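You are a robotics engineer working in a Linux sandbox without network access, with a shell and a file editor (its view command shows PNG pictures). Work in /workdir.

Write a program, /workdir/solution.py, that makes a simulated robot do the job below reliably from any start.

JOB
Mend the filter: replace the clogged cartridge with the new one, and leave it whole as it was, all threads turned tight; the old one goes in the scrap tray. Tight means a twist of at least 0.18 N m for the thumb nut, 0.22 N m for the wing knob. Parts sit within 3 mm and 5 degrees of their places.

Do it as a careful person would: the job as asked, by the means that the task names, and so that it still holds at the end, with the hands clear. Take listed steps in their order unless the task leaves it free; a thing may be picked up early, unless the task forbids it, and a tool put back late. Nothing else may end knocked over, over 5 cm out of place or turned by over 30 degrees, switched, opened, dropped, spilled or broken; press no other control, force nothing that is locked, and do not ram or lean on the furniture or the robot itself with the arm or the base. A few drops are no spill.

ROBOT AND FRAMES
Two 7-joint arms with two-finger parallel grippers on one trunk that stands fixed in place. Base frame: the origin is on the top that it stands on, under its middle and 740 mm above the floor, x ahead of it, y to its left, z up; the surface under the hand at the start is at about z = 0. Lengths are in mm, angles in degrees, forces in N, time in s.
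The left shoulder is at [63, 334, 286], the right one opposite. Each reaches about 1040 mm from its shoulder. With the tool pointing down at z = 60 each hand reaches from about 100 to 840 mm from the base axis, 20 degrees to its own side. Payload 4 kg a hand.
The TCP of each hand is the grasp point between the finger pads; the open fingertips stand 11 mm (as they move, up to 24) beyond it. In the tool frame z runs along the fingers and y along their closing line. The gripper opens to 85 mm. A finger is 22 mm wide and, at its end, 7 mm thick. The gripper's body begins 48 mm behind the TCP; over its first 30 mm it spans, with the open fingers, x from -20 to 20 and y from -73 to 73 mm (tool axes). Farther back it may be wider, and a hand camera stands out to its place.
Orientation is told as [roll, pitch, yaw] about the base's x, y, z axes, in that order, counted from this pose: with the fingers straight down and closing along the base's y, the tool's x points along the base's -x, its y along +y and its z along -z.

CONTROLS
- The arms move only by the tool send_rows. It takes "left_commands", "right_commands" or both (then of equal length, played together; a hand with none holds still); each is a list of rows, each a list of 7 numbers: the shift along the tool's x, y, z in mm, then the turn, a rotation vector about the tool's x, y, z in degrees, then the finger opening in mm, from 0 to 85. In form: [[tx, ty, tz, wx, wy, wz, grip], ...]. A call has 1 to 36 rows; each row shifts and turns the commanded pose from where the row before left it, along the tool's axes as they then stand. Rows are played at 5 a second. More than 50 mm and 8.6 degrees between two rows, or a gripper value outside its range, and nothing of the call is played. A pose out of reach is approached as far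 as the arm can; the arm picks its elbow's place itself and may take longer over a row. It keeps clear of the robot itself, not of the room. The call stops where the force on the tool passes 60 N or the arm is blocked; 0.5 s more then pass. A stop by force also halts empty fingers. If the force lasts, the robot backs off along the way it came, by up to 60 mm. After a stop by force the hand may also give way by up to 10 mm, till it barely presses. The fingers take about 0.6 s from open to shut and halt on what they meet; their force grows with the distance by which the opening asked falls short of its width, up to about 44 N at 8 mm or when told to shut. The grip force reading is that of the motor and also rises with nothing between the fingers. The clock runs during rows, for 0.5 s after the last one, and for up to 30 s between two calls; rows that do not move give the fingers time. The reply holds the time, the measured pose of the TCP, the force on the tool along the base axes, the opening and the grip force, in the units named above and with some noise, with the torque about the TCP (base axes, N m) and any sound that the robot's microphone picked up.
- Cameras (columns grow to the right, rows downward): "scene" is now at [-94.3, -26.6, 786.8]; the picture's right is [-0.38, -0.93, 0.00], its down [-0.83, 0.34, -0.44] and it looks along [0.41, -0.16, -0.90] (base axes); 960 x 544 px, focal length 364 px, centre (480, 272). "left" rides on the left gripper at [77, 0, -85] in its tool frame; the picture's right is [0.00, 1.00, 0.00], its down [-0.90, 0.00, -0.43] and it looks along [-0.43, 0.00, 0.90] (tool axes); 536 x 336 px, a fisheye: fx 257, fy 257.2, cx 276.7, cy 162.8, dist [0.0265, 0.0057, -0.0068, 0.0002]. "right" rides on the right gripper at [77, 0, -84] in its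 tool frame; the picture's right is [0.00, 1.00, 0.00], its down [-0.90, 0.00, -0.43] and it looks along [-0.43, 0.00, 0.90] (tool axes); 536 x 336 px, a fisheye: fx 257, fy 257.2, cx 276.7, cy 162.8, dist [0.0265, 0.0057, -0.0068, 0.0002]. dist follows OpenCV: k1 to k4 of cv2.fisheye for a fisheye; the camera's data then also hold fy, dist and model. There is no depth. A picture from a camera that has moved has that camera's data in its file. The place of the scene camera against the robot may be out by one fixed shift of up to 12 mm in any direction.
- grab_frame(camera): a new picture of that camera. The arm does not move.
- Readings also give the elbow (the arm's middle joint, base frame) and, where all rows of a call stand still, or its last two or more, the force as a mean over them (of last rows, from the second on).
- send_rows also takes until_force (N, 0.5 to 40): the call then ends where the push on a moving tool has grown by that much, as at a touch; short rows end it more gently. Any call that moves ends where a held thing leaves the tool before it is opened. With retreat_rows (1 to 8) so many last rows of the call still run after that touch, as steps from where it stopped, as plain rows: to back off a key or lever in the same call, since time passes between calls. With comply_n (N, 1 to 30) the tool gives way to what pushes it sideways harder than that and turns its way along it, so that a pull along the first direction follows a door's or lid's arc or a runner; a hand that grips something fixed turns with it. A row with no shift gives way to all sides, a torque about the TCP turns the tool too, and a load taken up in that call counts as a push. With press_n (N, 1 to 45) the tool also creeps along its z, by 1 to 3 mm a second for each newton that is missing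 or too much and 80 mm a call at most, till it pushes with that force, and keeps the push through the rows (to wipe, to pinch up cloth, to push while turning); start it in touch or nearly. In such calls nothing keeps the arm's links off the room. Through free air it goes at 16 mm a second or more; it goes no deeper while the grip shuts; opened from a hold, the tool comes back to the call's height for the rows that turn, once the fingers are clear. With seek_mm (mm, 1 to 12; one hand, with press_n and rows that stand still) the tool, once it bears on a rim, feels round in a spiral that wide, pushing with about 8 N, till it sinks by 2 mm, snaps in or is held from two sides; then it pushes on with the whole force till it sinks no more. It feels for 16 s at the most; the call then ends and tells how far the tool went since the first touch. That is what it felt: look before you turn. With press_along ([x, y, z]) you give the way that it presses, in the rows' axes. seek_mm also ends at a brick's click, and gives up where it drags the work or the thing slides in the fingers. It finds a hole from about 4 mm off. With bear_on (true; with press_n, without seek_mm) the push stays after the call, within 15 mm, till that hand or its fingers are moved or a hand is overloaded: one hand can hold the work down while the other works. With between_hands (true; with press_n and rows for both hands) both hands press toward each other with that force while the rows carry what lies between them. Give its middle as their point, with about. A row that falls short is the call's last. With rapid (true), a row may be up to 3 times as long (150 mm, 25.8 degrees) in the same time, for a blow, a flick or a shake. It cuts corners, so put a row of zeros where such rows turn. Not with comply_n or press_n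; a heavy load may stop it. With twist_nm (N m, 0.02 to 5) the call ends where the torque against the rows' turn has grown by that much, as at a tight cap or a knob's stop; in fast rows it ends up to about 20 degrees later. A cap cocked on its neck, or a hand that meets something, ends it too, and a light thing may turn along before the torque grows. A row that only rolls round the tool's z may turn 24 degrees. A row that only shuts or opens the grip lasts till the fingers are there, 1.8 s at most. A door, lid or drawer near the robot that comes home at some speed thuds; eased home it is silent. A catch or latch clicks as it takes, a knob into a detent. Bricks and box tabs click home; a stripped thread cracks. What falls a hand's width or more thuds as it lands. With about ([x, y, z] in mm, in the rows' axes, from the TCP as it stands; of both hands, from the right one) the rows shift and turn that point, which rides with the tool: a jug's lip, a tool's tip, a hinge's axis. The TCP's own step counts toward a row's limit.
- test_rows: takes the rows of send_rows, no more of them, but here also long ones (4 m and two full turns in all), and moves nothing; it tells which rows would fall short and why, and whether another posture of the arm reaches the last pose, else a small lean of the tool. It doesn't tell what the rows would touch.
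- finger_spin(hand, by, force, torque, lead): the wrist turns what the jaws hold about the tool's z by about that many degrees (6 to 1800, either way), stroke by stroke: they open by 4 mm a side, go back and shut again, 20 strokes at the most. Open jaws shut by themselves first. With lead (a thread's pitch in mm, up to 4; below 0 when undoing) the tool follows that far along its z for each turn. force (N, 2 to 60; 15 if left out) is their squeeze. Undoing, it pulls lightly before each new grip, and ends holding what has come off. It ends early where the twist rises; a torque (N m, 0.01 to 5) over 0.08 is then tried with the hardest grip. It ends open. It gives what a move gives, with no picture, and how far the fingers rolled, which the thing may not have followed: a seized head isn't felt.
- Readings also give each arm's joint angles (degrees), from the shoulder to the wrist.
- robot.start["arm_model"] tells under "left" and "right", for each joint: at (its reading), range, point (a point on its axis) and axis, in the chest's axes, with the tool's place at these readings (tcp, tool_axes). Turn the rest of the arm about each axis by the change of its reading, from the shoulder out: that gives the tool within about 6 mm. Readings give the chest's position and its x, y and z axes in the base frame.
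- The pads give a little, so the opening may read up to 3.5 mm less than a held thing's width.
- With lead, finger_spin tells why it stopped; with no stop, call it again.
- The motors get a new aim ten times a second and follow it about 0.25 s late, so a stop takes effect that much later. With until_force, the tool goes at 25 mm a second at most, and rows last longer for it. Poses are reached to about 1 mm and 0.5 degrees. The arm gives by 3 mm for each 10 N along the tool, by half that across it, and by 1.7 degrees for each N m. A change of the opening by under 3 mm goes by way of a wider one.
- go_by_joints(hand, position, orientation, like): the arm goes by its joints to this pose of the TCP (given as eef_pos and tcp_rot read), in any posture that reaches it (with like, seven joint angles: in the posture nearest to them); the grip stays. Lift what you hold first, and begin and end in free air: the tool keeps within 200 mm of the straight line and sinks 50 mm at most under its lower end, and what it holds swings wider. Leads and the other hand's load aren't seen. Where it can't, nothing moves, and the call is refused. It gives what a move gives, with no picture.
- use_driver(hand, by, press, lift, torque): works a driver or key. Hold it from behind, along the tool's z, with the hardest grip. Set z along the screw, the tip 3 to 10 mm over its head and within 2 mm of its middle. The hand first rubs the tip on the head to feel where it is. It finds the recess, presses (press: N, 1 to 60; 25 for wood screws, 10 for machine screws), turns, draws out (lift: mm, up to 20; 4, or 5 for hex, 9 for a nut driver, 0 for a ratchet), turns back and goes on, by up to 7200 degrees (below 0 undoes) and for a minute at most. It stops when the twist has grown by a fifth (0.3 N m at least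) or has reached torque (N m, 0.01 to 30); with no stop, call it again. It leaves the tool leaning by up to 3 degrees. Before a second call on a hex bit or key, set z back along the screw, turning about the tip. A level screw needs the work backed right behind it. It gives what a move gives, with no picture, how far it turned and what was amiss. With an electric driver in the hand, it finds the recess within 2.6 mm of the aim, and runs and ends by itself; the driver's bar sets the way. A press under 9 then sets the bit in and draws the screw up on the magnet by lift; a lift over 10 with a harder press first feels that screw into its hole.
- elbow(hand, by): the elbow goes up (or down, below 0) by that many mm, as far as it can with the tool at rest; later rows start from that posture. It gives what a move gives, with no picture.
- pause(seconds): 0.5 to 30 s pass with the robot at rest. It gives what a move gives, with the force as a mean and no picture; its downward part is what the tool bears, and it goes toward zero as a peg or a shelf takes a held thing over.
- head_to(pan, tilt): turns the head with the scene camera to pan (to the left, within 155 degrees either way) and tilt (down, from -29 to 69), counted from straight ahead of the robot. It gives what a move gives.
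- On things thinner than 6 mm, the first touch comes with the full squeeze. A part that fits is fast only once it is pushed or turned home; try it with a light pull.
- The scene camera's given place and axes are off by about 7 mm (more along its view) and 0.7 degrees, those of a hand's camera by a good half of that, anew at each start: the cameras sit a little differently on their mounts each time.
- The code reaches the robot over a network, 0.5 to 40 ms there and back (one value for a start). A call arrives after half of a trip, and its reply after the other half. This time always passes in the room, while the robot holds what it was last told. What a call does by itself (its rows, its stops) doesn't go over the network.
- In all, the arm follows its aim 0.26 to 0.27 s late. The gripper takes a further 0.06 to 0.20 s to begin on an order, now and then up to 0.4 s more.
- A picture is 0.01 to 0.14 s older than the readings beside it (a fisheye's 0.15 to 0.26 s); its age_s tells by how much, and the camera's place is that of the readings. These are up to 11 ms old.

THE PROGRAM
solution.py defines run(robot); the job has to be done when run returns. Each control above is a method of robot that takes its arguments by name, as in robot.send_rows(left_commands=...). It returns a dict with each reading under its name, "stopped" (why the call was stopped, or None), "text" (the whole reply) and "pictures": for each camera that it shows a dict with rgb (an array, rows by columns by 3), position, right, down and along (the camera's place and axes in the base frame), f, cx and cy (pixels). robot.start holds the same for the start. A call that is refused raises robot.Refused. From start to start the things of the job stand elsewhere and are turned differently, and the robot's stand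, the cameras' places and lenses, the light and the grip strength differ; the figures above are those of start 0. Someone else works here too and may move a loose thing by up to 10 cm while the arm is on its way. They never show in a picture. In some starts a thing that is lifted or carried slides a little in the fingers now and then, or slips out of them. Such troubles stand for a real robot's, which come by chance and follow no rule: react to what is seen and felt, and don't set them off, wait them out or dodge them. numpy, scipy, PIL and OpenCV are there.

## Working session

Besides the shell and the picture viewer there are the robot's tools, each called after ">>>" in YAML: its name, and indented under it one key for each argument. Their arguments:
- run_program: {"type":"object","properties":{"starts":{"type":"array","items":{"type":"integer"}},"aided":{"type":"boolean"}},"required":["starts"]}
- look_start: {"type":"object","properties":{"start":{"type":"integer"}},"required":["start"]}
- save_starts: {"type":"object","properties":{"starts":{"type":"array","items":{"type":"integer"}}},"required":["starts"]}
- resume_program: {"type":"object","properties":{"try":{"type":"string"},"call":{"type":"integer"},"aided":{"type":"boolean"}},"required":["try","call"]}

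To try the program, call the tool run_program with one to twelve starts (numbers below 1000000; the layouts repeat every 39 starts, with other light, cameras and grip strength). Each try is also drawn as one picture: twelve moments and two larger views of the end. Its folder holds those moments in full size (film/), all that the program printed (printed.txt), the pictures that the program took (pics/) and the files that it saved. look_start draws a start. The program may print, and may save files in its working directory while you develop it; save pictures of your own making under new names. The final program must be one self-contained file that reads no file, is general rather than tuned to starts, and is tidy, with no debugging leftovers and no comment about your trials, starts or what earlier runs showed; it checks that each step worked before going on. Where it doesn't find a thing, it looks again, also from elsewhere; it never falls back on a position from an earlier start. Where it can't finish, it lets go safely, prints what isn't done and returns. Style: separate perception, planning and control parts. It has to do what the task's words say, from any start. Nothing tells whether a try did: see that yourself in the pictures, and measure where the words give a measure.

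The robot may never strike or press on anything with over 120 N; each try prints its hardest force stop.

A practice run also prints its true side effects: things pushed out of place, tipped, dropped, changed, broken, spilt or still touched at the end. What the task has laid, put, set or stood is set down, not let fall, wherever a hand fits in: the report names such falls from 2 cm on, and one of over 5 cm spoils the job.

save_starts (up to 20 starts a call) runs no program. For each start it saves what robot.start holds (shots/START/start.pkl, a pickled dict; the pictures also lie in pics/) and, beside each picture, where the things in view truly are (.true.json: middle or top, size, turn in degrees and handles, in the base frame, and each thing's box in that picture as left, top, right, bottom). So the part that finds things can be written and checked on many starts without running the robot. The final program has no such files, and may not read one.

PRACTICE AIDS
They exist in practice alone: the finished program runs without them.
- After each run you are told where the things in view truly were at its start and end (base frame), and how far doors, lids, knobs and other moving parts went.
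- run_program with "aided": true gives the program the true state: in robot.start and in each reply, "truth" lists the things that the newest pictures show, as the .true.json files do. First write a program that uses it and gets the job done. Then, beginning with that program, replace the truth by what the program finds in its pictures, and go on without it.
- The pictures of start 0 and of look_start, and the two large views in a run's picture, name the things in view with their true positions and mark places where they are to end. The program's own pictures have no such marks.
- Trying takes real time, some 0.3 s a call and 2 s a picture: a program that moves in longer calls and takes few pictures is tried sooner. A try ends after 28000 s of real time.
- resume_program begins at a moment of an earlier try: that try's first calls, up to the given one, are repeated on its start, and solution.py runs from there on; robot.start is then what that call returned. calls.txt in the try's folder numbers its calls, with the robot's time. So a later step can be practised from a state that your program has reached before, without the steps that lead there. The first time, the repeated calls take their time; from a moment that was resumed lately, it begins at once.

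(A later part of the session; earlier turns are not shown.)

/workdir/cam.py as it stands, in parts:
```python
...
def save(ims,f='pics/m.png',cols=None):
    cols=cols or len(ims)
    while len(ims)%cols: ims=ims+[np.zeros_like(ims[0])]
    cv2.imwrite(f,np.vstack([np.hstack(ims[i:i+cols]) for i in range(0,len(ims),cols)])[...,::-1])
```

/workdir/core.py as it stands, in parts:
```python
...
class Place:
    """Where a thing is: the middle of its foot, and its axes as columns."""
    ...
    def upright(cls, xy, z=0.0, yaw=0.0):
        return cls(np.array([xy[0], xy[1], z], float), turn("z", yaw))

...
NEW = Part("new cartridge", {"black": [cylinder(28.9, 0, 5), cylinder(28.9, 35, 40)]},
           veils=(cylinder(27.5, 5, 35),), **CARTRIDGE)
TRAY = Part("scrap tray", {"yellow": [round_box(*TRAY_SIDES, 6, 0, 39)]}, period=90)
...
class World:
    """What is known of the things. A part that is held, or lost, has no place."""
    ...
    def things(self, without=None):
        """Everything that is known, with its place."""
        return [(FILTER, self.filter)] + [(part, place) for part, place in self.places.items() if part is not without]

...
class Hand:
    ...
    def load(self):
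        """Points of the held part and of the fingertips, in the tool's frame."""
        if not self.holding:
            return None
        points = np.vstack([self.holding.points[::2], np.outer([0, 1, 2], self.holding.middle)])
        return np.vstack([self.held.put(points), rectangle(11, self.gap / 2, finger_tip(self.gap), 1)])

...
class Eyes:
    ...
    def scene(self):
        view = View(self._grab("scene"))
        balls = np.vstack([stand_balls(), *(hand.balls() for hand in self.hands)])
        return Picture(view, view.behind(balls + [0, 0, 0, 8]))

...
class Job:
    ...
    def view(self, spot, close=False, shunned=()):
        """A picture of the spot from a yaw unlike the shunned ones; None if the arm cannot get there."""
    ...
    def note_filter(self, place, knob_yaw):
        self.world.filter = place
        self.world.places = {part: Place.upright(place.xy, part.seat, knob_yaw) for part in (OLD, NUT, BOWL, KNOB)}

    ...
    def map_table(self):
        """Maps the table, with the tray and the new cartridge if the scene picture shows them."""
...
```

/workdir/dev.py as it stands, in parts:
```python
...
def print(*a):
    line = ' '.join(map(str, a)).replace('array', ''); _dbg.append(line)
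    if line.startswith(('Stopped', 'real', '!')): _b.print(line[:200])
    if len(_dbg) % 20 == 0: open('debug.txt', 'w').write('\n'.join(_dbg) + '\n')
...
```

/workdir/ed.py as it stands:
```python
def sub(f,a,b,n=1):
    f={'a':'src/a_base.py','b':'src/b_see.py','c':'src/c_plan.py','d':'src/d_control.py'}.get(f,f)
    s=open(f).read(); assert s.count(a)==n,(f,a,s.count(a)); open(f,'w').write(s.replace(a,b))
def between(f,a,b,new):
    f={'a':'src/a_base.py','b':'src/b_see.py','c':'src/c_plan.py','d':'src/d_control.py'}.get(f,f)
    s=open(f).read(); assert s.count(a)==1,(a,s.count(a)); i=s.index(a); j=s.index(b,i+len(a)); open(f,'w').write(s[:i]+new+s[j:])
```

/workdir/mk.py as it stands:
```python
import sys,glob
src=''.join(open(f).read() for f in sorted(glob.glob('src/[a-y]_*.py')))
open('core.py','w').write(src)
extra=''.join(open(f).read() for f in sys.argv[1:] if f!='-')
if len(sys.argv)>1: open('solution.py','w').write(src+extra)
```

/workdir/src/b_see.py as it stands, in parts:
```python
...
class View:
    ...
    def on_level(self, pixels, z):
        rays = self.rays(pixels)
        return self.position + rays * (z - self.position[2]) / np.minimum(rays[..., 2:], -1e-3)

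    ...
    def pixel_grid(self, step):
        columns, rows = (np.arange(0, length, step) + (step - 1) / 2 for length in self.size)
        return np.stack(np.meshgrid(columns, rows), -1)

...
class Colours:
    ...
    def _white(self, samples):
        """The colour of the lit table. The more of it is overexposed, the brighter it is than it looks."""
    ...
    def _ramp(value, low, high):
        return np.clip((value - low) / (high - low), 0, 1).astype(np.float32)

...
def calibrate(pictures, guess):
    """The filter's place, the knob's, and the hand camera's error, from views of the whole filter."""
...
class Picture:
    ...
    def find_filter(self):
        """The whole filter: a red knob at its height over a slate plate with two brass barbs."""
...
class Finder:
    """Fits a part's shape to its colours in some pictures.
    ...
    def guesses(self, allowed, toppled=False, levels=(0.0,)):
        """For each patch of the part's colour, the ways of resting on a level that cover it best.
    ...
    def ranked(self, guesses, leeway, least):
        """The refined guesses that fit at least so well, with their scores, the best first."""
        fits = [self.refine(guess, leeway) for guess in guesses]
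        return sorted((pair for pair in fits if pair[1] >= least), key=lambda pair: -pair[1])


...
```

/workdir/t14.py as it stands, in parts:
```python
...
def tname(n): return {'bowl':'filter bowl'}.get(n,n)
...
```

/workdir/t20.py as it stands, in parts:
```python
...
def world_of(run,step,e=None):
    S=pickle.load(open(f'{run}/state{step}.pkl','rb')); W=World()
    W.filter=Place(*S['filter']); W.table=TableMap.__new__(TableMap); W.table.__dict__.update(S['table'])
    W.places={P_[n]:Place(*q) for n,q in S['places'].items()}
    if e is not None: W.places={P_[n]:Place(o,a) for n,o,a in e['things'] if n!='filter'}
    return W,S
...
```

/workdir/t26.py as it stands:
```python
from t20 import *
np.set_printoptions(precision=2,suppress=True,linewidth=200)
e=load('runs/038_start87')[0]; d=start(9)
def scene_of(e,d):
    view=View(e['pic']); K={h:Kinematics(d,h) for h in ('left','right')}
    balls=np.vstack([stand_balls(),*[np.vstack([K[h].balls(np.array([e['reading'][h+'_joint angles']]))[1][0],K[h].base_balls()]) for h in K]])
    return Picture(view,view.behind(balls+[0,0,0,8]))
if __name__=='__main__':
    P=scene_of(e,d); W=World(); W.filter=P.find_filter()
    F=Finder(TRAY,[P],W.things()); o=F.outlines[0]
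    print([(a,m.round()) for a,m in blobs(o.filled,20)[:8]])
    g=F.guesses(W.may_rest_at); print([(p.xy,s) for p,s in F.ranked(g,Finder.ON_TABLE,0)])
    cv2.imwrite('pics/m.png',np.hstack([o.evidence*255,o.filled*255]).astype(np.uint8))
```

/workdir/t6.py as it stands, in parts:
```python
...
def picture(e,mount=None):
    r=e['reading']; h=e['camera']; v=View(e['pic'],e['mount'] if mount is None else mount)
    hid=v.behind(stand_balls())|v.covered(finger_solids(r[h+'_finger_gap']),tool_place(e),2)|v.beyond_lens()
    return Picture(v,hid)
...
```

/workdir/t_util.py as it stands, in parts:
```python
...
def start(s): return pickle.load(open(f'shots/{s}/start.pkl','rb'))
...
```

View /workdir/pics/m.png

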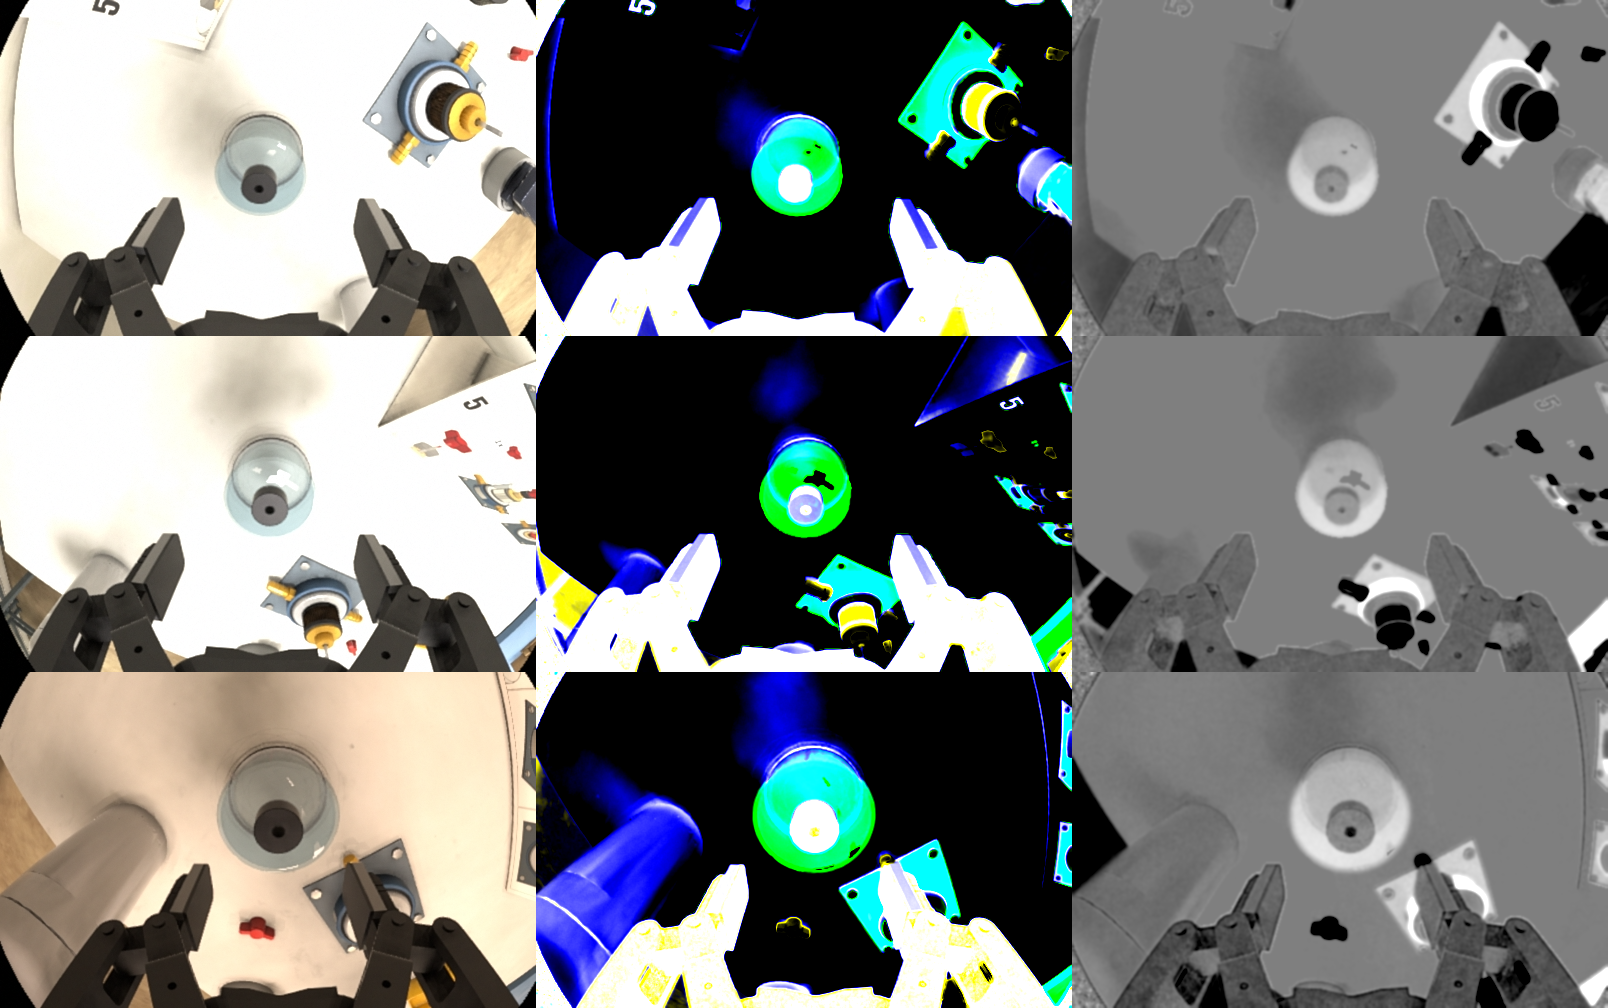

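```bash
cd /workdir; cat > t32.py <<'E'
# offline: all perception steps with the exposure scaled so that the table's white has a given level
from t26 import *
import io,contextlib,copy
class J(Job):
    def __init__(s): s.world=World()
def scaled(e,k):
    e=dict(e); e['pic']=dict(e['pic']); e['pic']['rgb']=np.clip(e['pic']['rgb']*k,0,255).astype(np.uint8); return e
def level(e): return np.percentile(e['pic']['rgb'].max(2),80)
levels=[float(x) for x in sys.argv[1].split(',')]
for run in sum((sorted(glob.glob('runs/'+a+'*')) for a in sys.argv[2:]),[]):
    L0=load(run); s=int(run.split('start')[1])
    for lv in levels:
        ks=lv/level(L0[0]) if lv else 1; kh=lv/np.median([level(e) for e in L0 if e['camera']!='scene']) if lv else 1
        L=[scaled(e,ks if e['camera']=='scene' else kh) for e in L0]; out=[]
        e=[x for x in L if x['camera']=='scene'][-1]
        j=J(); j.scene=scene_of(e,start(s%39)); f=j.scene.find_filter(); T=L[0]['truth']
        true=np.array(T['wing knob']['centre'][:2])
        if f is None: out.append('NOFILTER'); f=Place(*pickle.load(open(run+'/state1.pkl','rb'))['filter'])
        else:
            out.append(f'f{np.linalg.norm(true-f.xy):.0f}')
            j.scene.view.position[:2]+=true-f.xy
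            j.note_filter(Place.upright(true,0,f.yaw),0)
            with contextlib.redirect_stdout(io.StringIO()): j.map_table()
            out+=[f"{p.name[:1]}{np.linalg.norm(j.world.places[p].xy-T[p.name]['centre'][:2]):.0f}" if p in j.world.places and p.name in T else f'{p.name[:1]}-' for p in (TRAY,NEW)]
            out.append(f'bare{(j.world.table.bare>40).sum()*25/1e6:.2f}')
        C=[picture(x,np.zeros(6)) for x in L if x['where'].startswith('calibrate')]
        g=C[0].find_filter()
        pl,kn,m,q=calibrate(C,g or f); out.append(f"| cal {'' if g else 'NOGUESS '}{np.linalg.norm(pl.xy-true):.1f} q{q:.2f} |")
        for x in L:
            if x['where'].startswith('look'):
                part=P_[x['part']]; W=world_of(run,1,x)[0]; t=x['truth'][tname(part.name)]
                th=Place.upright(W.places[part].xy,0,W.places[part].yaw)
                if np.linalg.norm(th.xy-t['centre'][:2])>20 or t['tilt']>5: continue
                F=Finder(part,[picture(x)],W.things(part))
                p,sc=F.ranked([th,*F.guesses(lambda q:np.linalg.norm(q-th.origin)<150)],Finder.ON_TABLE,0)[0]
                out.append(f"{part.name[0]}{np.linalg.norm(p.xy-t['centre'][:2]):.1f}/{sc:.2f}")
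        print(run[5:],int(lv),*out,flush=True)
E
(python3 t32.py 0,130,300,380 041_start103 041_start105 041_start107 041_start108 > /tmp/a.txt 2>&1 &  python3 t32.py 0,130,300,380 041_start109 041_start111 041_start112 041_start114 039_start97 > /tmp/b.txt 2>&1; python3 t32.py 0 041_start110 >> /tmp/b.txt; wait); cat /tmp/a.txt /tmp/b.txt
```

```text
041_start103 0 f24 s- n- bare0.97 | cal 0.7 q0.97 | n1.7/0.93 n1.4/0.87 t1.0/0.93 t1.0/0.95 b0.4/0.94 b0.6/0.90 w0.5/0.78 w0.4/0.88
041_start103 130 f24 s- n- bare0.97 | cal 0.7 q0.97 | n1.7/0.92 n1.4/0.87 t1.0/0.93 t1.0/0.95 b0.4/0.94 b0.6/0.90 w0.5/0.78 w0.4/0.89
041_start103 300 f28 s- n- bare0.96 | cal 0.7 q0.93 | n1.7/0.92 n1.4/0.88 t0.9/0.93 t1.0/0.95 b0.3/0.93 b0.6/0.89 w0.5/0.78 w0.4/0.88
041_start103 380 f27 s- n- bare0.98 | cal 0.7 q0.95 | n1.8/0.94 n1.5/0.95 t0.8/0.84 t0.9/0.95 b0.6/0.48 b0.6/0.47 w0.5/0.81 w0.4/0.90
041_start105 0 f16 s3 n2 bare1.01 | cal 0.8 q0.93 | n1.1/0.95 n1.1/0.98 t1.0/0.93 t0.9/0.94 b1.0/0.91 b0.6/0.88 w0.2/0.77 w1.0/0.74 w0.7/0.85
041_start105 130 f16 s3 n2 bare1.01 | cal 0.8 q0.94 | n1.1/0.96 n1.1/0.98 t1.0/0.93 t0.9/0.94 b1.0/0.91 b0.6/0.88 w0.2/0.78 w1.0/0.75 w0.7/0.85
041_start105 300 f17 s3 n3 bare0.60 | cal 0.9 q0.93 | n1.0/0.94 n1.1/0.97 t1.0/0.92 t0.9/0.94 b1.0/0.91 b0.5/0.86 w0.2/0.77 w1.0/0.74 w0.7/0.86
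041_start105 380 f17 s3 n3 bare1.05 | cal 0.9 q0.89 | n1.2/0.92 n1.1/0.96 t1.0/0.92 t0.9/0.93 b1.1/0.77 b0.7/0.53 w0.2/0.76 w1.0/0.68 w0.7/0.84
041_start107 0 f21 s- n9 bare0.87 | cal 0.6 q0.96 | n0.9/0.98 n0.9/0.98 t1.3/0.96 t1.1/0.95 b0.8/0.95 b1.0/0.95 w1.1/0.79 w1.2/0.89
041_start107 130 f21 s- n9 bare0.87 | cal 0.6 q0.96 | n0.9/0.98 n0.9/0.96 t1.3/0.96 t1.1/0.94 b0.8/0.95 b1.0/0.95 w1.1/0.79 w1.2/0.90
041_start107 300 f26 s- n2 bare0.89 | cal 0.6 q0.94 | n0.9/0.97 n0.9/0.82 t1.0/0.91 t1.0/0.95 b0.8/0.95 b1.0/0.93 w1.1/0.79 w1.2/0.89
041_start107 380 f28 s- n3 bare0.94 | cal 0.6 q0.95 | n1.0/0.98 n1.0/0.99 t0.9/0.79 t1.0/0.95 b2.0/0.41 b1.3/0.56 w1.1/0.82 w1.2/0.90
041_start108 0 f6 s6 n8 bare0.65 | cal 0.5 q0.94 | n1.2/0.95 n1.2/1.00 t1.0/0.95 t1.0/0.95 b0.7/0.92 w0.7/0.73 w1.2/0.75
041_start108 130 f6 s6 n8 bare0.65 | cal 0.5 q0.93 | n1.2/0.95 n1.2/1.00 t1.0/0.94 t1.0/0.95 b0.7/0.92 w0.7/0.73 w1.2/0.77
041_start108 300 f6 s6 n9 bare0.66 | cal 0.5 q0.92 | n1.2/0.95 n1.2/0.99 t1.0/0.94 t1.0/0.95 b0.6/0.93 w0.7/0.73 w1.2/0.77
041_start108 380 f12 s6 n4 bare0.87 | cal 0.4 q0.94 | n1.2/0.94 n1.2/1.00 t1.0/0.94 t0.9/0.90 b2.3/0.48 w0.7/0.75 w1.2/0.77
041_start109 0 f16 s- n11 bare0.94 | cal 0.5 q0.96 | n0.9/0.99 n0.9/0.98 t0.7/0.94 t1.1/0.95 b1.1/0.90 b1.1/0.90 w1.0/0.83 w1.1/0.86
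041_start109 130 f16 s- n11 bare0.94 | cal 0.5 q0.95 | n0.9/0.99 n0.9/0.97 t0.7/0.94 t1.1/0.94 b1.1/0.90 b1.1/0.91 w1.0/0.83 w1.1/0.87
041_start109 300 f23 s- n7 bare0.94 | cal 0.5 q0.94 | n0.9/0.99 n0.9/1.00 t0.7/0.80 t1.1/0.95 b1.9/0.50 b1.1/0.93 w1.0/0.83 w1.1/0.86
041_start109 380 f25 s- n7 bare0.98 | cal 0.6 q0.95 | n0.9/0.98 n0.9/0.99 t0.8/0.73 t1.1/0.96 b1.2/0.52 b1.3/0.54 w1.0/0.86 w1.1/0.89
041_start111 0 f3 s6 n4 bare0.56 | cal 0.6 q0.93 | n1.4/0.94 t0.5/0.93 t0.5/0.94 b0.9/0.90 b0.5/0.93 w0.9/0.75 w0.5/0.87
041_start111 130 f6 s6 n4 bare0.57 | cal 0.6 q0.93 | n1.4/0.94 t0.5/0.93 t0.5/0.94 b0.9/0.90 b0.5/0.93 w0.8/0.76 w0.5/0.87
041_start111 300 f3 s6 n4 bare0.56 | cal 0.6 q0.93 | n1.4/0.96 t0.6/0.93 t0.5/0.94 b0.9/0.94 b0.4/0.94 w0.9/0.76 w0.5/0.87
041_start111 380 f9 s2 n4 bare0.59 | cal 0.6 q0.88 | n1.5/0.97 t0.5/0.93 t0.5/0.94 b0.3/0.43 b0.2/0.55 w0.8/0.72 w0.5/0.87
041_start112 0 f24 s1 n2 bare0.96 | cal 0.9 q0.94 | n1.2/0.99 n0.9/1.00 t1.5/0.95 t1.4/0.95 b0.8/0.95 b0.5/0.91 w1.3/0.76 w1.1/0.86
041_start112 130 f24 s1 n2 bare0.96 | cal 0.9 q0.94 | n1.2/0.99 n0.9/0.99 t1.5/0.95 t1.4/0.96 b0.9/0.76 b0.5/0.91 w1.3/0.77 w1.1/0.85
041_start112 300 f24 s2 n2 bare0.96 | cal 0.9 q0.93 | n1.2/0.99 n0.9/0.99 t1.5/0.91 t1.4/0.85 b0.9/0.88 b0.5/0.87 w1.3/0.76 w1.1/0.86
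041_start112 380 f22 s5 n7 bare1.03 | cal 0.9 q0.93 | n1.2/0.98 n0.9/0.98 t1.4/0.68 t1.3/0.68 b1.7/0.39 b0.9/0.55 w1.3/0.77 w1.1/0.86
041_start114 0 f9 s5 n3 bare0.56 | cal 0.9 q0.93 | n0.3/0.98 n0.4/0.99 t0.4/0.95 t1.0/0.95 b0.6/0.91 b0.6/0.92 w1.1/0.80 w1.0/0.88
041_start114 130 f9 s5 n3 bare0.56 | cal 0.9 q0.93 | n0.3/0.98 n0.4/0.99 t0.4/0.95 t1.0/0.95 b0.6/0.91 b0.6/0.92 w1.1/0.80 w1.0/0.88
041_start114 300 f9 s5 n4 bare0.56 | cal 0.9 q0.91 | n0.3/0.98 n0.4/0.99 t0.5/0.95 t1.0/0.95 b0.6/0.89 b0.6/0.87 w1.1/0.80 w1.0/0.88
041_start114 380 f3 s1 n3 bare0.58 | cal 0.9 q0.87 | n0.3/0.97 n0.4/0.90 t0.6/0.91 t1.0/0.95 b0.4/0.75 b0.3/0.55 w1.2/0.65 w1.0/0.87
039_start97 0 f9 s6 n4 bare0.59 | cal 1.0 q0.94 | n0.7/0.99 n0.6/0.77 t1.1/0.95 t1.1/0.96 b1.3/0.92 b1.2/0.92 w1.0/0.82 w1.1/0.90
039_start97 130 f9 s6 n4 bare0.59 | cal 1.0 q0.94 | n0.7/0.99 n0.6/0.76 t1.1/0.95 t1.1/0.96 b1.3/0.91 b1.2/0.88 w1.0/0.82 w1.1/0.90
039_start97 300 f9 s7 n4 bare0.59 | cal 1.0 q0.94 | n0.7/0.99 n0.7/0.76 t1.1/0.95 t1.1/0.96 b1.3/0.93 b1.2/0.85 w1.0/0.81 w1.1/0.90
039_start97 380 f9 s6 n3 bare0.61 | cal 1.0 q0.89 | n0.7/0.99 n0.6/0.98 t1.1/0.95 t1.2/0.96 b0.9/0.62 b1.2/0.58 w1.0/0.78 w1.1/0.90
041_start110 0 f10 s- n2 bare1.07 | cal 0.9 q0.91 |
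```

```bash
cd /workdir; cat > t33.py <<'E'
from t26 import *
ims=[]
def level(e): return np.percentile(e['pic']['rgb'].max(2),80)
for run,lv in (('041_start103',380),('041_start107',380),('041_start109',300),('041_start111',380)):
    L=load('runs/'+run); e=[x for x in L if x['part']=='bowl' and x['where'].startswith('look')][0]
    k=lv/np.median([level(e) for e in L if e['camera']!='scene']); P0=picture(e)
    w0=(cv2.GaussianBlur(P0.view.rgb,(0,0),.6)/np.maximum(P0.colours.balanced,1e-6))[330,268]*k
    e['pic']['rgb']=np.clip(e['pic']['rgb']*k,0,255).astype(np.uint8); P=picture(e); C=P.colours
    print(w0,(cv2.GaussianBlur(P.view.rgb,(0,0),.6)/np.maximum(P.colours.balanced,1e-6))[330,268])
    g=lambda x:np.dstack([np.clip(x*255,0,255)]*3).astype(np.uint8)
    ims+=[P.view.rgb.astype(np.uint8),np.dstack([C['black'],C['glass'],C['slate']]).__mul__(255).astype(np.uint8),g(C.blueness*4+.5)]
save(ims,cols=3)
E
python3 t33.py
```

```text
[399.43 381.34 347.29] [337.73 337.73 337.73]
[404.4  398.37 365.93] [359.46 381.67 361.46]
[326.35 315.61 285.47] [349.42 363.15 337.57]
[360.25 346.91 308.99] [319.32 319.32 319.32]
```

View /workdir/pics/m.png

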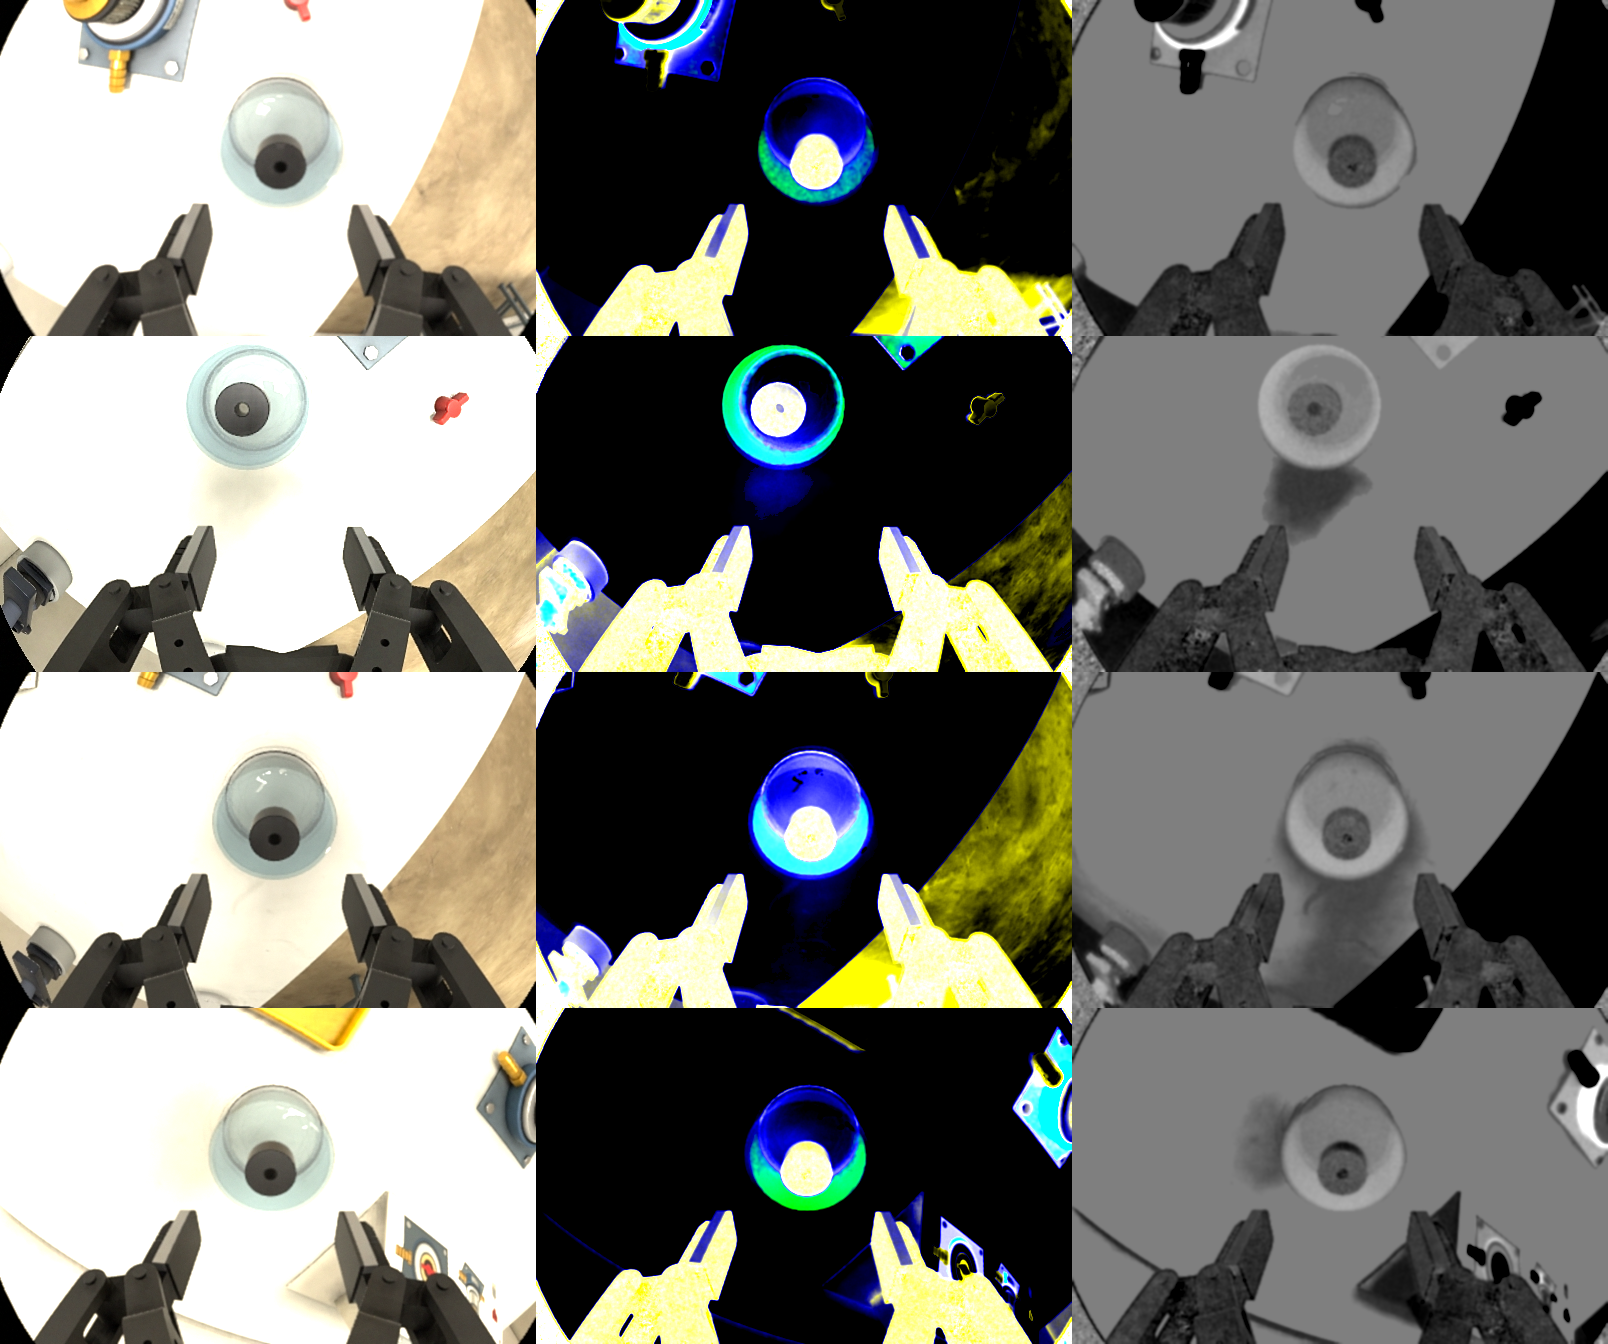

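```bash
cd /workdir; cat > t34.py <<'E'
from t26 import *
def level(e): return np.percentile(e['pic']['rgb'].max(2),80)
def brightest(c): return np.median(c[c.min(1)>=np.percentile(c.min(1),60)],0)
def bl(c): return np.array([(c[2]-c[0])/(c[2]+c[0]),(c[0]-c[1])/(c[0]+c[1])])
R={}
for run in sum((sorted(glob.glob('runs/'+a+'*')) for a in ('038','039','041')),[]):
    L=[e for e in load(run) if e['camera']!='scene']; l0=np.median([level(e) for e in L])
    if l0>235: continue
    for e in [x for x in L if x['part']=='bowl'][:2]+L[1:2]:
        P=picture(e); view,hidden=P.view,P.hidden
        ground = view.on_level(view.pixel_grid(4), 0.0)
        near = (ground[..., 0] > 0) & (ground[..., 0] < 900) & (np.abs(ground[..., 1]) < 380) & ~hidden[::4, ::4]
        near = near if near.sum() > 300 else ~hidden[::4, ::4]
        w=brightest(cv2.GaussianBlur(view.rgb,(0,0),.6)[::4,::4][near])
        for lv in (300,360,420):
            k=lv/l0; rgb=cv2.GaussianBlur(np.clip(view.rgb*k,0,255),(0,0),.6)[::4,::4]; s=rgb[near]; c=s.max(1)>248; u=s[~c]
            h=rgb[hidden[::4,::4]]; h=h[(h.max(1)<160)&(h.min(1)>25)]
            warm=u[u[:,2]<0.98*u[:,0]]
            for n,est in (('A',brightest(u)),('Bmed',np.median(h,0)),('Bbr',brightest(h)),('C',brightest(warm))):
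                R.setdefault((lv,n),[]).append(bl(est)-bl(w))
            R.setdefault((lv,'lev'),[]).append([255*(1+.7*c.mean()**3)/(w.max()*k),np.median(h)/(w.mean()*k)])
np.set_printoptions(precision=3)
for k,v in R.items(): print(k,np.percentile(v,[2,10,50,90,98],axis=0).T.ravel())
E
python3 t34.py
```

```text
(300, 'A') [-0.028 -0.007 -0.001  0.02   0.034 -0.025 -0.011 -0.     0.003  0.009]
(300, 'Bmed') [-0.076 -0.066 -0.045 -0.02  -0.009 -0.002  0.007  0.014  0.026  0.029]
(300, 'Bbr') [-0.114 -0.049 -0.022  0.028  0.078 -0.025 -0.011  0.007  0.019  0.037]
(300, 'C') [-0.116 -0.017 -0.004  0.002  0.004 -0.005 -0.002  0.     0.005  0.03 ]
(300, 'lev') [0.877 0.92  0.999 1.065 1.09  0.148 0.162 0.184 0.203 0.212]
(360, 'A') [-0.054  0.003  0.025  0.061  0.069 -0.051 -0.045 -0.021 -0.008  0.022]
(360, 'Bmed') [-0.076 -0.068 -0.046 -0.024 -0.011 -0.002  0.006  0.014  0.027  0.029]
(360, 'Bbr') [-0.054 -0.043 -0.023  0.022  0.069 -0.017 -0.004  0.007  0.017  0.02 ]
(360, 'C') [-0.103 -0.044 -0.012  0.032  0.046 -0.035 -0.025  0.003  0.017  0.043]
(360, 'lev') [0.831 0.861 0.911 0.977 1.027 0.144 0.156 0.176 0.195 0.204]
(420, 'A') [-0.042  0.012  0.037  0.066  0.079 -0.052 -0.044 -0.028 -0.013  0.014]
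(420, 'Bmed') [-0.081 -0.069 -0.047 -0.027 -0.012 -0.     0.008  0.015  0.026  0.029]
(420, 'Bbr') [-0.057 -0.047 -0.027  0.007  0.058 -0.01  -0.002  0.009  0.016  0.02 ]
(420, 'C') [-0.074 -0.052 -0.01   0.039  0.054 -0.038 -0.028  0.     0.017  0.026]
(420, 'lev') [0.768 0.791 0.836 0.895 0.931 0.14  0.153 0.171 0.191 0.2  ]
```

```bash
cd /workdir; python3 - <<'E'
s=open('t34.py').read()
a=s.index("            h=rgb[hidden"); b=s.index("np.set_printoptions(precision=3)")
s=s[:a]+'''            for top in (60,40):
              for slope in (35,45,52):
                br=u[u.min(1)>=np.percentile(u.min(1),top)]
                est=np.percentile(br/br[:,:1],50-slope*c.mean(),axis=0)
                R.setdefault((lv,top,slope),[]).append(bl(est)-bl(w))
'''+s[b:]
open('t35.py','w').write(s.replace('(300,360,420)','(200,270,300,360,420)'))
E
python3 t35.py
```

```text
(200, 60, 35) [-0.001 -0.     0.001  0.005  0.008 -0.004 -0.002 -0.     0.     0.001]
(200, 60, 45) [-0.001 -0.     0.001  0.005  0.008 -0.004 -0.002 -0.     0.     0.001]
(200, 60, 52) [-0.001 -0.     0.001  0.005  0.008 -0.004 -0.002 -0.     0.     0.001]
(200, 40, 35) [-0.003 -0.001  0.     0.004  0.007 -0.003 -0.002 -0.     0.001  0.001]
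(200, 40, 45) [-0.003 -0.001  0.     0.004  0.007 -0.003 -0.002 -0.     0.001  0.001]
(200, 40, 52) [-0.003 -0.001  0.     0.004  0.007 -0.003 -0.002 -0.     0.001  0.001]
(270, 60, 35) [-0.018 -0.01  -0.002  0.002  0.005 -0.003 -0.001  0.001  0.003  0.006]
(270, 60, 45) [-0.021 -0.012 -0.003  0.002  0.005 -0.003 -0.001  0.001  0.004  0.007]
(270, 60, 52) [-0.024 -0.013 -0.003  0.001  0.005 -0.002 -0.001  0.001  0.004  0.008]
(270, 40, 35) [-0.02  -0.011 -0.004  0.001  0.003 -0.002 -0.001  0.001  0.004  0.007]
(270, 40, 45) [-0.025 -0.014 -0.004  0.     0.003 -0.002 -0.     0.002  0.005  0.008]
(270, 40, 52) [-0.031 -0.015 -0.005  0.     0.002 -0.002 -0.     0.002  0.005  0.01 ]
(300, 60, 35) [-0.029 -0.017 -0.008 -0.001  0.001 -0.002  0.     0.002  0.005  0.008]
(300, 60, 45) [-0.035 -0.02  -0.01  -0.003 -0.    -0.001  0.001  0.003  0.007  0.01 ]
(300, 60, 52) [-0.053 -0.025 -0.012 -0.003 -0.001 -0.001  0.001  0.004  0.009  0.018]
(300, 40, 35) [-0.092 -0.021 -0.01  -0.002  0.002 -0.002  0.     0.002  0.007  0.034]
(300, 40, 45) [-0.102 -0.025 -0.012 -0.005 -0.    -0.001  0.001  0.004  0.008  0.038]
(300, 40, 52) [-0.105 -0.03  -0.015 -0.007 -0.001 -0.001  0.002  0.005  0.011  0.039]
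(360, 60, 35) [-0.071 -0.026 -0.011  0.023  0.046 -0.033 -0.01   0.003  0.009  0.024]
(360, 60, 45) [-0.079 -0.031 -0.018  0.003  0.027 -0.015 -0.002  0.005  0.01   0.029]
(360, 60, 52) [-0.085 -0.049 -0.021 -0.006  0.013 -0.004  0.     0.007  0.016  0.031]
(360, 40, 35) [-0.107 -0.039 -0.016  0.002  0.051 -0.037 -0.003  0.004  0.013  0.04 ]
(360, 40, 45) [-0.163 -0.061 -0.022 -0.006  0.035 -0.021 -0.001  0.007  0.018  0.058]
(360, 40, 52) [-0.168 -0.087 -0.035 -0.012  0.016 -0.008  0.002  0.011  0.026  0.062]
(420, 60, 35) [-0.069 -0.028 -0.002  0.048  0.055 -0.039 -0.025 -0.002  0.009  0.022]
(420, 60, 45) [-0.083 -0.041 -0.017  0.03   0.047 -0.032 -0.011  0.005  0.013  0.028]
(420, 60, 52) [-0.097 -0.087 -0.034  0.007  0.036 -0.023 -0.001  0.011  0.023  0.033]
(420, 40, 35) [-0.088 -0.034 -0.006  0.038  0.054 -0.038 -0.018  0.001  0.011  0.033]
(420, 40, 45) [-0.09  -0.056 -0.024  0.01   0.045 -0.027 -0.005  0.007  0.017  0.035]
(420, 40, 52) [-0.106 -0.09  -0.052 -0.011  0.027 -0.013  0.001  0.016  0.026  0.037]
```

```bash
cd /workdir; python3 - <<'E'
from ed import *
between('b','    def _white(self, samples):','    @staticmethod\n    def _ramp(','''    def _white(self, samples):
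        """The colour of the lit table. The more of it is overexposed, the brighter it is than it looks,
        and the more of the other bright pixels are not the table's but the bluish bowl's."""
        def brightest(colours):
            return colours[colours.min(1) >= np.percentile(colours.min(1), 60)] + 1

        clipped = samples.max(1) > self.CLIPPED
        bright, share = brightest(samples if clipped.all() else samples[~clipped]), clipped.mean()
        cast = np.percentile(bright / bright[:, :1], 50 - 48 * share ** 2, axis=0)
        level = np.median(brightest(samples), axis=0).max() * (1 + 0.8 * share ** 3)
        return (cast * level / cast.max()).astype(np.float32)

''')
E
python3 mk.py
(python3 t32.py 0,300,380 041_start103 041_start105 041_start107 041_start108 > /tmp/a.txt 2>&1 &  python3 t32.py 0,300,380 041_start109 041_start111 041_start112 041_start114 039_start97 > /tmp/b.txt 2>&1; python3 t32.py 0 041_start110 >> /tmp/b.txt; wait); cat /tmp/a.txt /tmp/b.txt;  python3 t22.py all 041_start110
```

```text
041_start103 0 f24 s- n- bare0.97 | cal 0.7 q0.97 | n1.7/0.92 n1.4/0.87 t1.0/0.93 t1.0/0.95 b0.4/0.94 b0.6/0.90 w0.5/0.78 w0.4/0.88
041_start103 300 f28 s- n- bare0.96 | cal 0.7 q0.93 | n1.7/0.92 n1.4/0.87 t0.9/0.92 t1.0/0.95 b0.3/0.94 b0.6/0.89 w0.5/0.78 w0.4/0.88
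041_start103 380 f27 s- n- bare1.04 | cal 0.7 q0.94 | n1.7/0.93 n1.5/0.92 t0.8/0.82 t0.9/0.95 b0.2/0.49 b0.6/0.52 w0.5/0.79 w0.4/0.88
041_start105 0 f16 s3 n2 bare1.01 | cal 0.9 q0.94 | n1.1/0.96 n1.1/0.98 t1.0/0.93 t0.9/0.94 b1.0/0.91 b0.6/0.88 w0.2/0.77 w1.0/0.74 w0.7/0.85
041_start105 300 f17 s3 n3 bare0.60 | cal 0.8 q0.92 | n1.0/0.94 n1.1/0.97 t1.0/0.92 t0.9/0.94 b1.0/0.91 b0.5/0.88 w0.2/0.77 w1.0/0.74 w0.7/0.85
041_start105 380 f17 s3 n3 bare1.06 | cal 0.9 q0.88 | n1.1/0.93 n1.1/0.96 t1.0/0.92 t0.9/0.93 b1.1/0.90 b0.6/0.69 w0.2/0.75 w1.0/0.66 w0.7/0.84
041_start107 0 f21 s- n9 bare0.87 | cal 0.6 q0.96 | n0.9/0.98 n1.0/0.97 t1.3/0.96 t1.1/0.95 b0.8/0.95 b1.0/0.95 w1.1/0.79 w1.2/0.89
041_start107 300 f26 s- n2 bare0.89 | cal 0.6 q0.94 | n0.9/0.94 n0.9/0.80 t1.0/0.91 t1.0/0.95 b0.8/0.95 b1.0/0.93 w1.1/0.79 w1.2/0.89
041_start107 380 f28 s- n3 bare0.93 | cal 0.6 q0.95 | n1.0/0.98 n1.0/0.99 t0.9/0.76 t1.0/0.94 b1.3/0.80 b1.0/0.74 w1.1/0.80 w1.2/0.89
041_start108 0 f6 s6 n8 bare0.65 | cal 0.5 q0.94 | n1.2/0.95 n1.2/1.00 t1.0/0.94 t1.0/0.95 b0.7/0.92 w0.7/0.73 w1.2/0.76
041_start108 300 f6 s7 n9 bare0.66 | cal 0.5 q0.90 | n1.2/0.95 n1.2/0.97 t1.0/0.94 t1.0/0.95 b0.5/0.92 w0.7/0.72 w1.2/0.75
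041_start108 380 f12 s6 n4 bare0.67 | cal 0.4 q0.93 | n1.2/0.94 n1.2/1.00 t1.0/0.94 t0.9/0.90 b1.9/0.58 w0.7/0.72 w1.2/0.73
041_start109 0 f16 s- n11 bare0.94 | cal 0.5 q0.95 | n0.9/0.99 n0.9/0.97 t0.7/0.94 t1.1/0.93 b1.2/0.90 b1.1/0.88 w1.0/0.83 w1.1/0.86
041_start109 300 f24 s- n6 bare0.94 | cal 0.5 q0.92 | n0.9/0.99 n0.9/0.97 t0.7/0.81 t1.1/0.94 b1.2/0.94 b1.2/0.94 w1.0/0.83 w1.1/0.86
041_start109 380 f25 s- n- bare0.99 | cal 0.5 q0.95 | n0.9/0.98 n0.9/0.99 t0.8/0.72 t1.1/0.96 b1.7/0.42 b1.4/0.60 w1.0/0.83 w1.1/0.86
041_start111 0 f3 s6 n4 bare0.55 | cal 0.6 q0.93 | n1.4/0.94 t0.5/0.93 t0.5/0.94 b0.9/0.88 b0.5/0.93 w0.9/0.76 w0.5/0.87
041_start111 300 f3 s6 n4 bare0.55 | cal 0.6 q0.92 | n1.4/0.95 t0.6/0.93 t0.5/0.94 b0.9/0.95 b0.4/0.95 w0.9/0.76 w0.5/0.87
041_start111 380 f10 s2 n4 bare0.58 | cal 0.6 q0.87 | n1.5/0.97 t0.5/0.92 t0.5/0.93 b0.6/0.53 b0.5/0.56 w0.9/0.72 w0.5/0.86
041_start112 0 f24 s1 n2 bare0.96 | cal 0.9 q0.94 | n1.2/0.99 n0.9/1.00 t1.5/0.95 t1.4/0.95 b0.8/0.95 b0.5/0.91 w1.3/0.76 w1.1/0.86
041_start112 300 f25 s2 n2 bare0.96 | cal 0.9 q0.92 | n1.2/0.99 n0.9/0.99 t1.5/0.91 t1.4/0.85 b0.7/0.95 b0.5/0.90 w1.3/0.76 w1.1/0.86
041_start112 380 f23 s4 n6 bare1.02 | cal 0.9 q0.93 | n1.1/0.98 n0.9/0.99 t1.4/0.61 t1.3/0.67 b1.8/0.39 b0.7/0.55 w1.3/0.76 w1.1/0.86
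041_start114 0 f9 s5 n3 bare0.56 | cal 0.9 q0.93 | n0.3/0.98 n0.4/0.99 t0.4/0.95 t1.0/0.95 b0.6/0.91 b0.6/0.92 w1.1/0.80 w1.0/0.88
041_start114 300 f9 s5 n4 bare1.04 | cal 0.9 q0.91 | n0.2/0.98 n0.4/0.99 t0.5/0.95 t1.0/0.95 b0.6/0.89 b0.6/0.88 w1.1/0.78 w1.0/0.88
041_start114 380 f11 s7 n6 bare1.08 | cal 0.9 q0.85 | n0.3/0.70 n0.4/0.70 t0.6/0.91 t1.0/0.95 b0.2/0.63 b0.6/0.80 w1.2/0.64 w1.0/0.87
039_start97 0 f9 s6 n4 bare0.59 | cal 1.0 q0.93 | n0.7/0.99 n0.6/0.77 t1.1/0.95 t1.1/0.96 b1.3/0.91 b1.2/0.93 w1.0/0.82 w1.1/0.90
039_start97 300 f9 s6 n4 bare0.59 | cal 1.0 q0.93 | n0.7/0.99 n0.7/0.75 t1.1/0.95 t1.1/0.96 b1.3/0.93 b1.2/0.87 w1.0/0.81 w1.1/0.90
039_start97 380 f9 s6 n4 bare0.61 | cal 1.0 q0.88 | n0.7/0.99 n0.6/0.96 t1.1/0.94 t1.2/0.96 b0.9/0.68 b1.1/0.68 w1.0/0.75 w1.1/0.90
041_start110 0 f10 s- n2 bare1.07 | cal 0.9 q0.91 |
041_start110 89 bowl 3 true [361.0, 170.0, 44.0] t0 off 12 | 1mm t0 s0.76 ; 4mm t93 s0.18 ; 4mm t94 s0.17 2.3s
041_start110 116 bowl 1 true [361.0, 170.0, 44.0] t0 off 536 |  0.1s
041_start110 131 bowl 3 true [361.0, 170.0, 44.0] t0 off 36 | 1mm t0 s0.61 ; 3mm t92 s0.16 ; 4mm t93 s0.16 2.0s
041_start110 142 bowl 3 true [361.0, 170.0, 44.0] t0 off 224 | 234mm t24 s0.09 ; 232mm t14 s0.08 ; 240mm t14 s0.03 1.8s
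```

```bash
cd /workdir; grep -h "hand: bowl" runs/0{29,3,4}*/debug.txt | sed -E 's/.*bowl \[\(\(\[[^]]*\]\), ([0-9.]+).*/\1/' | sort -n | head -12 | tr '\n' ' '; echo; python3 t22.py bowl 03 041 2>&1 | cut -c1-150
```

```text
0.13 0.16 0.18 0.24 0.24 0.24 0.24 0.25 0.25 0.25 0.25 0.26 
030_start2 404 bowl 3 true [215.0, 0.0, 72.0] t0 off 2 | 1mm t0 s0.72 ; 1mm t0 s0.71 ; 1mm t0 s0.68 8.6s
030_start9 379 bowl 2 true [309.0, -369.0, 46.0] t90 off 51 | 1mm t91 s0.78 ; 1mm t91 s0.77 ; 6mm t126 s0.40 1.9s
Traceback (most recent call last):
  File "/workdir/t22.py", line 16, in <module>
    for g in groups(run):
             ~~~~~~^^^^^
  File "/workdir/t22.py", line 8, in groups
    for e in load(run):
             ~~~~^^^^^
  File "/workdir/t6.py", line 4, in load
    return pickle.load(open(f'{run}/log.pkl','rb'))
                       ~~~~^^^^^^^^^^^^^^^^^^^^^^^
FileNotFoundError: [Errno 2] No such file or directory: 'runs/033_start26/log.pkl'
```

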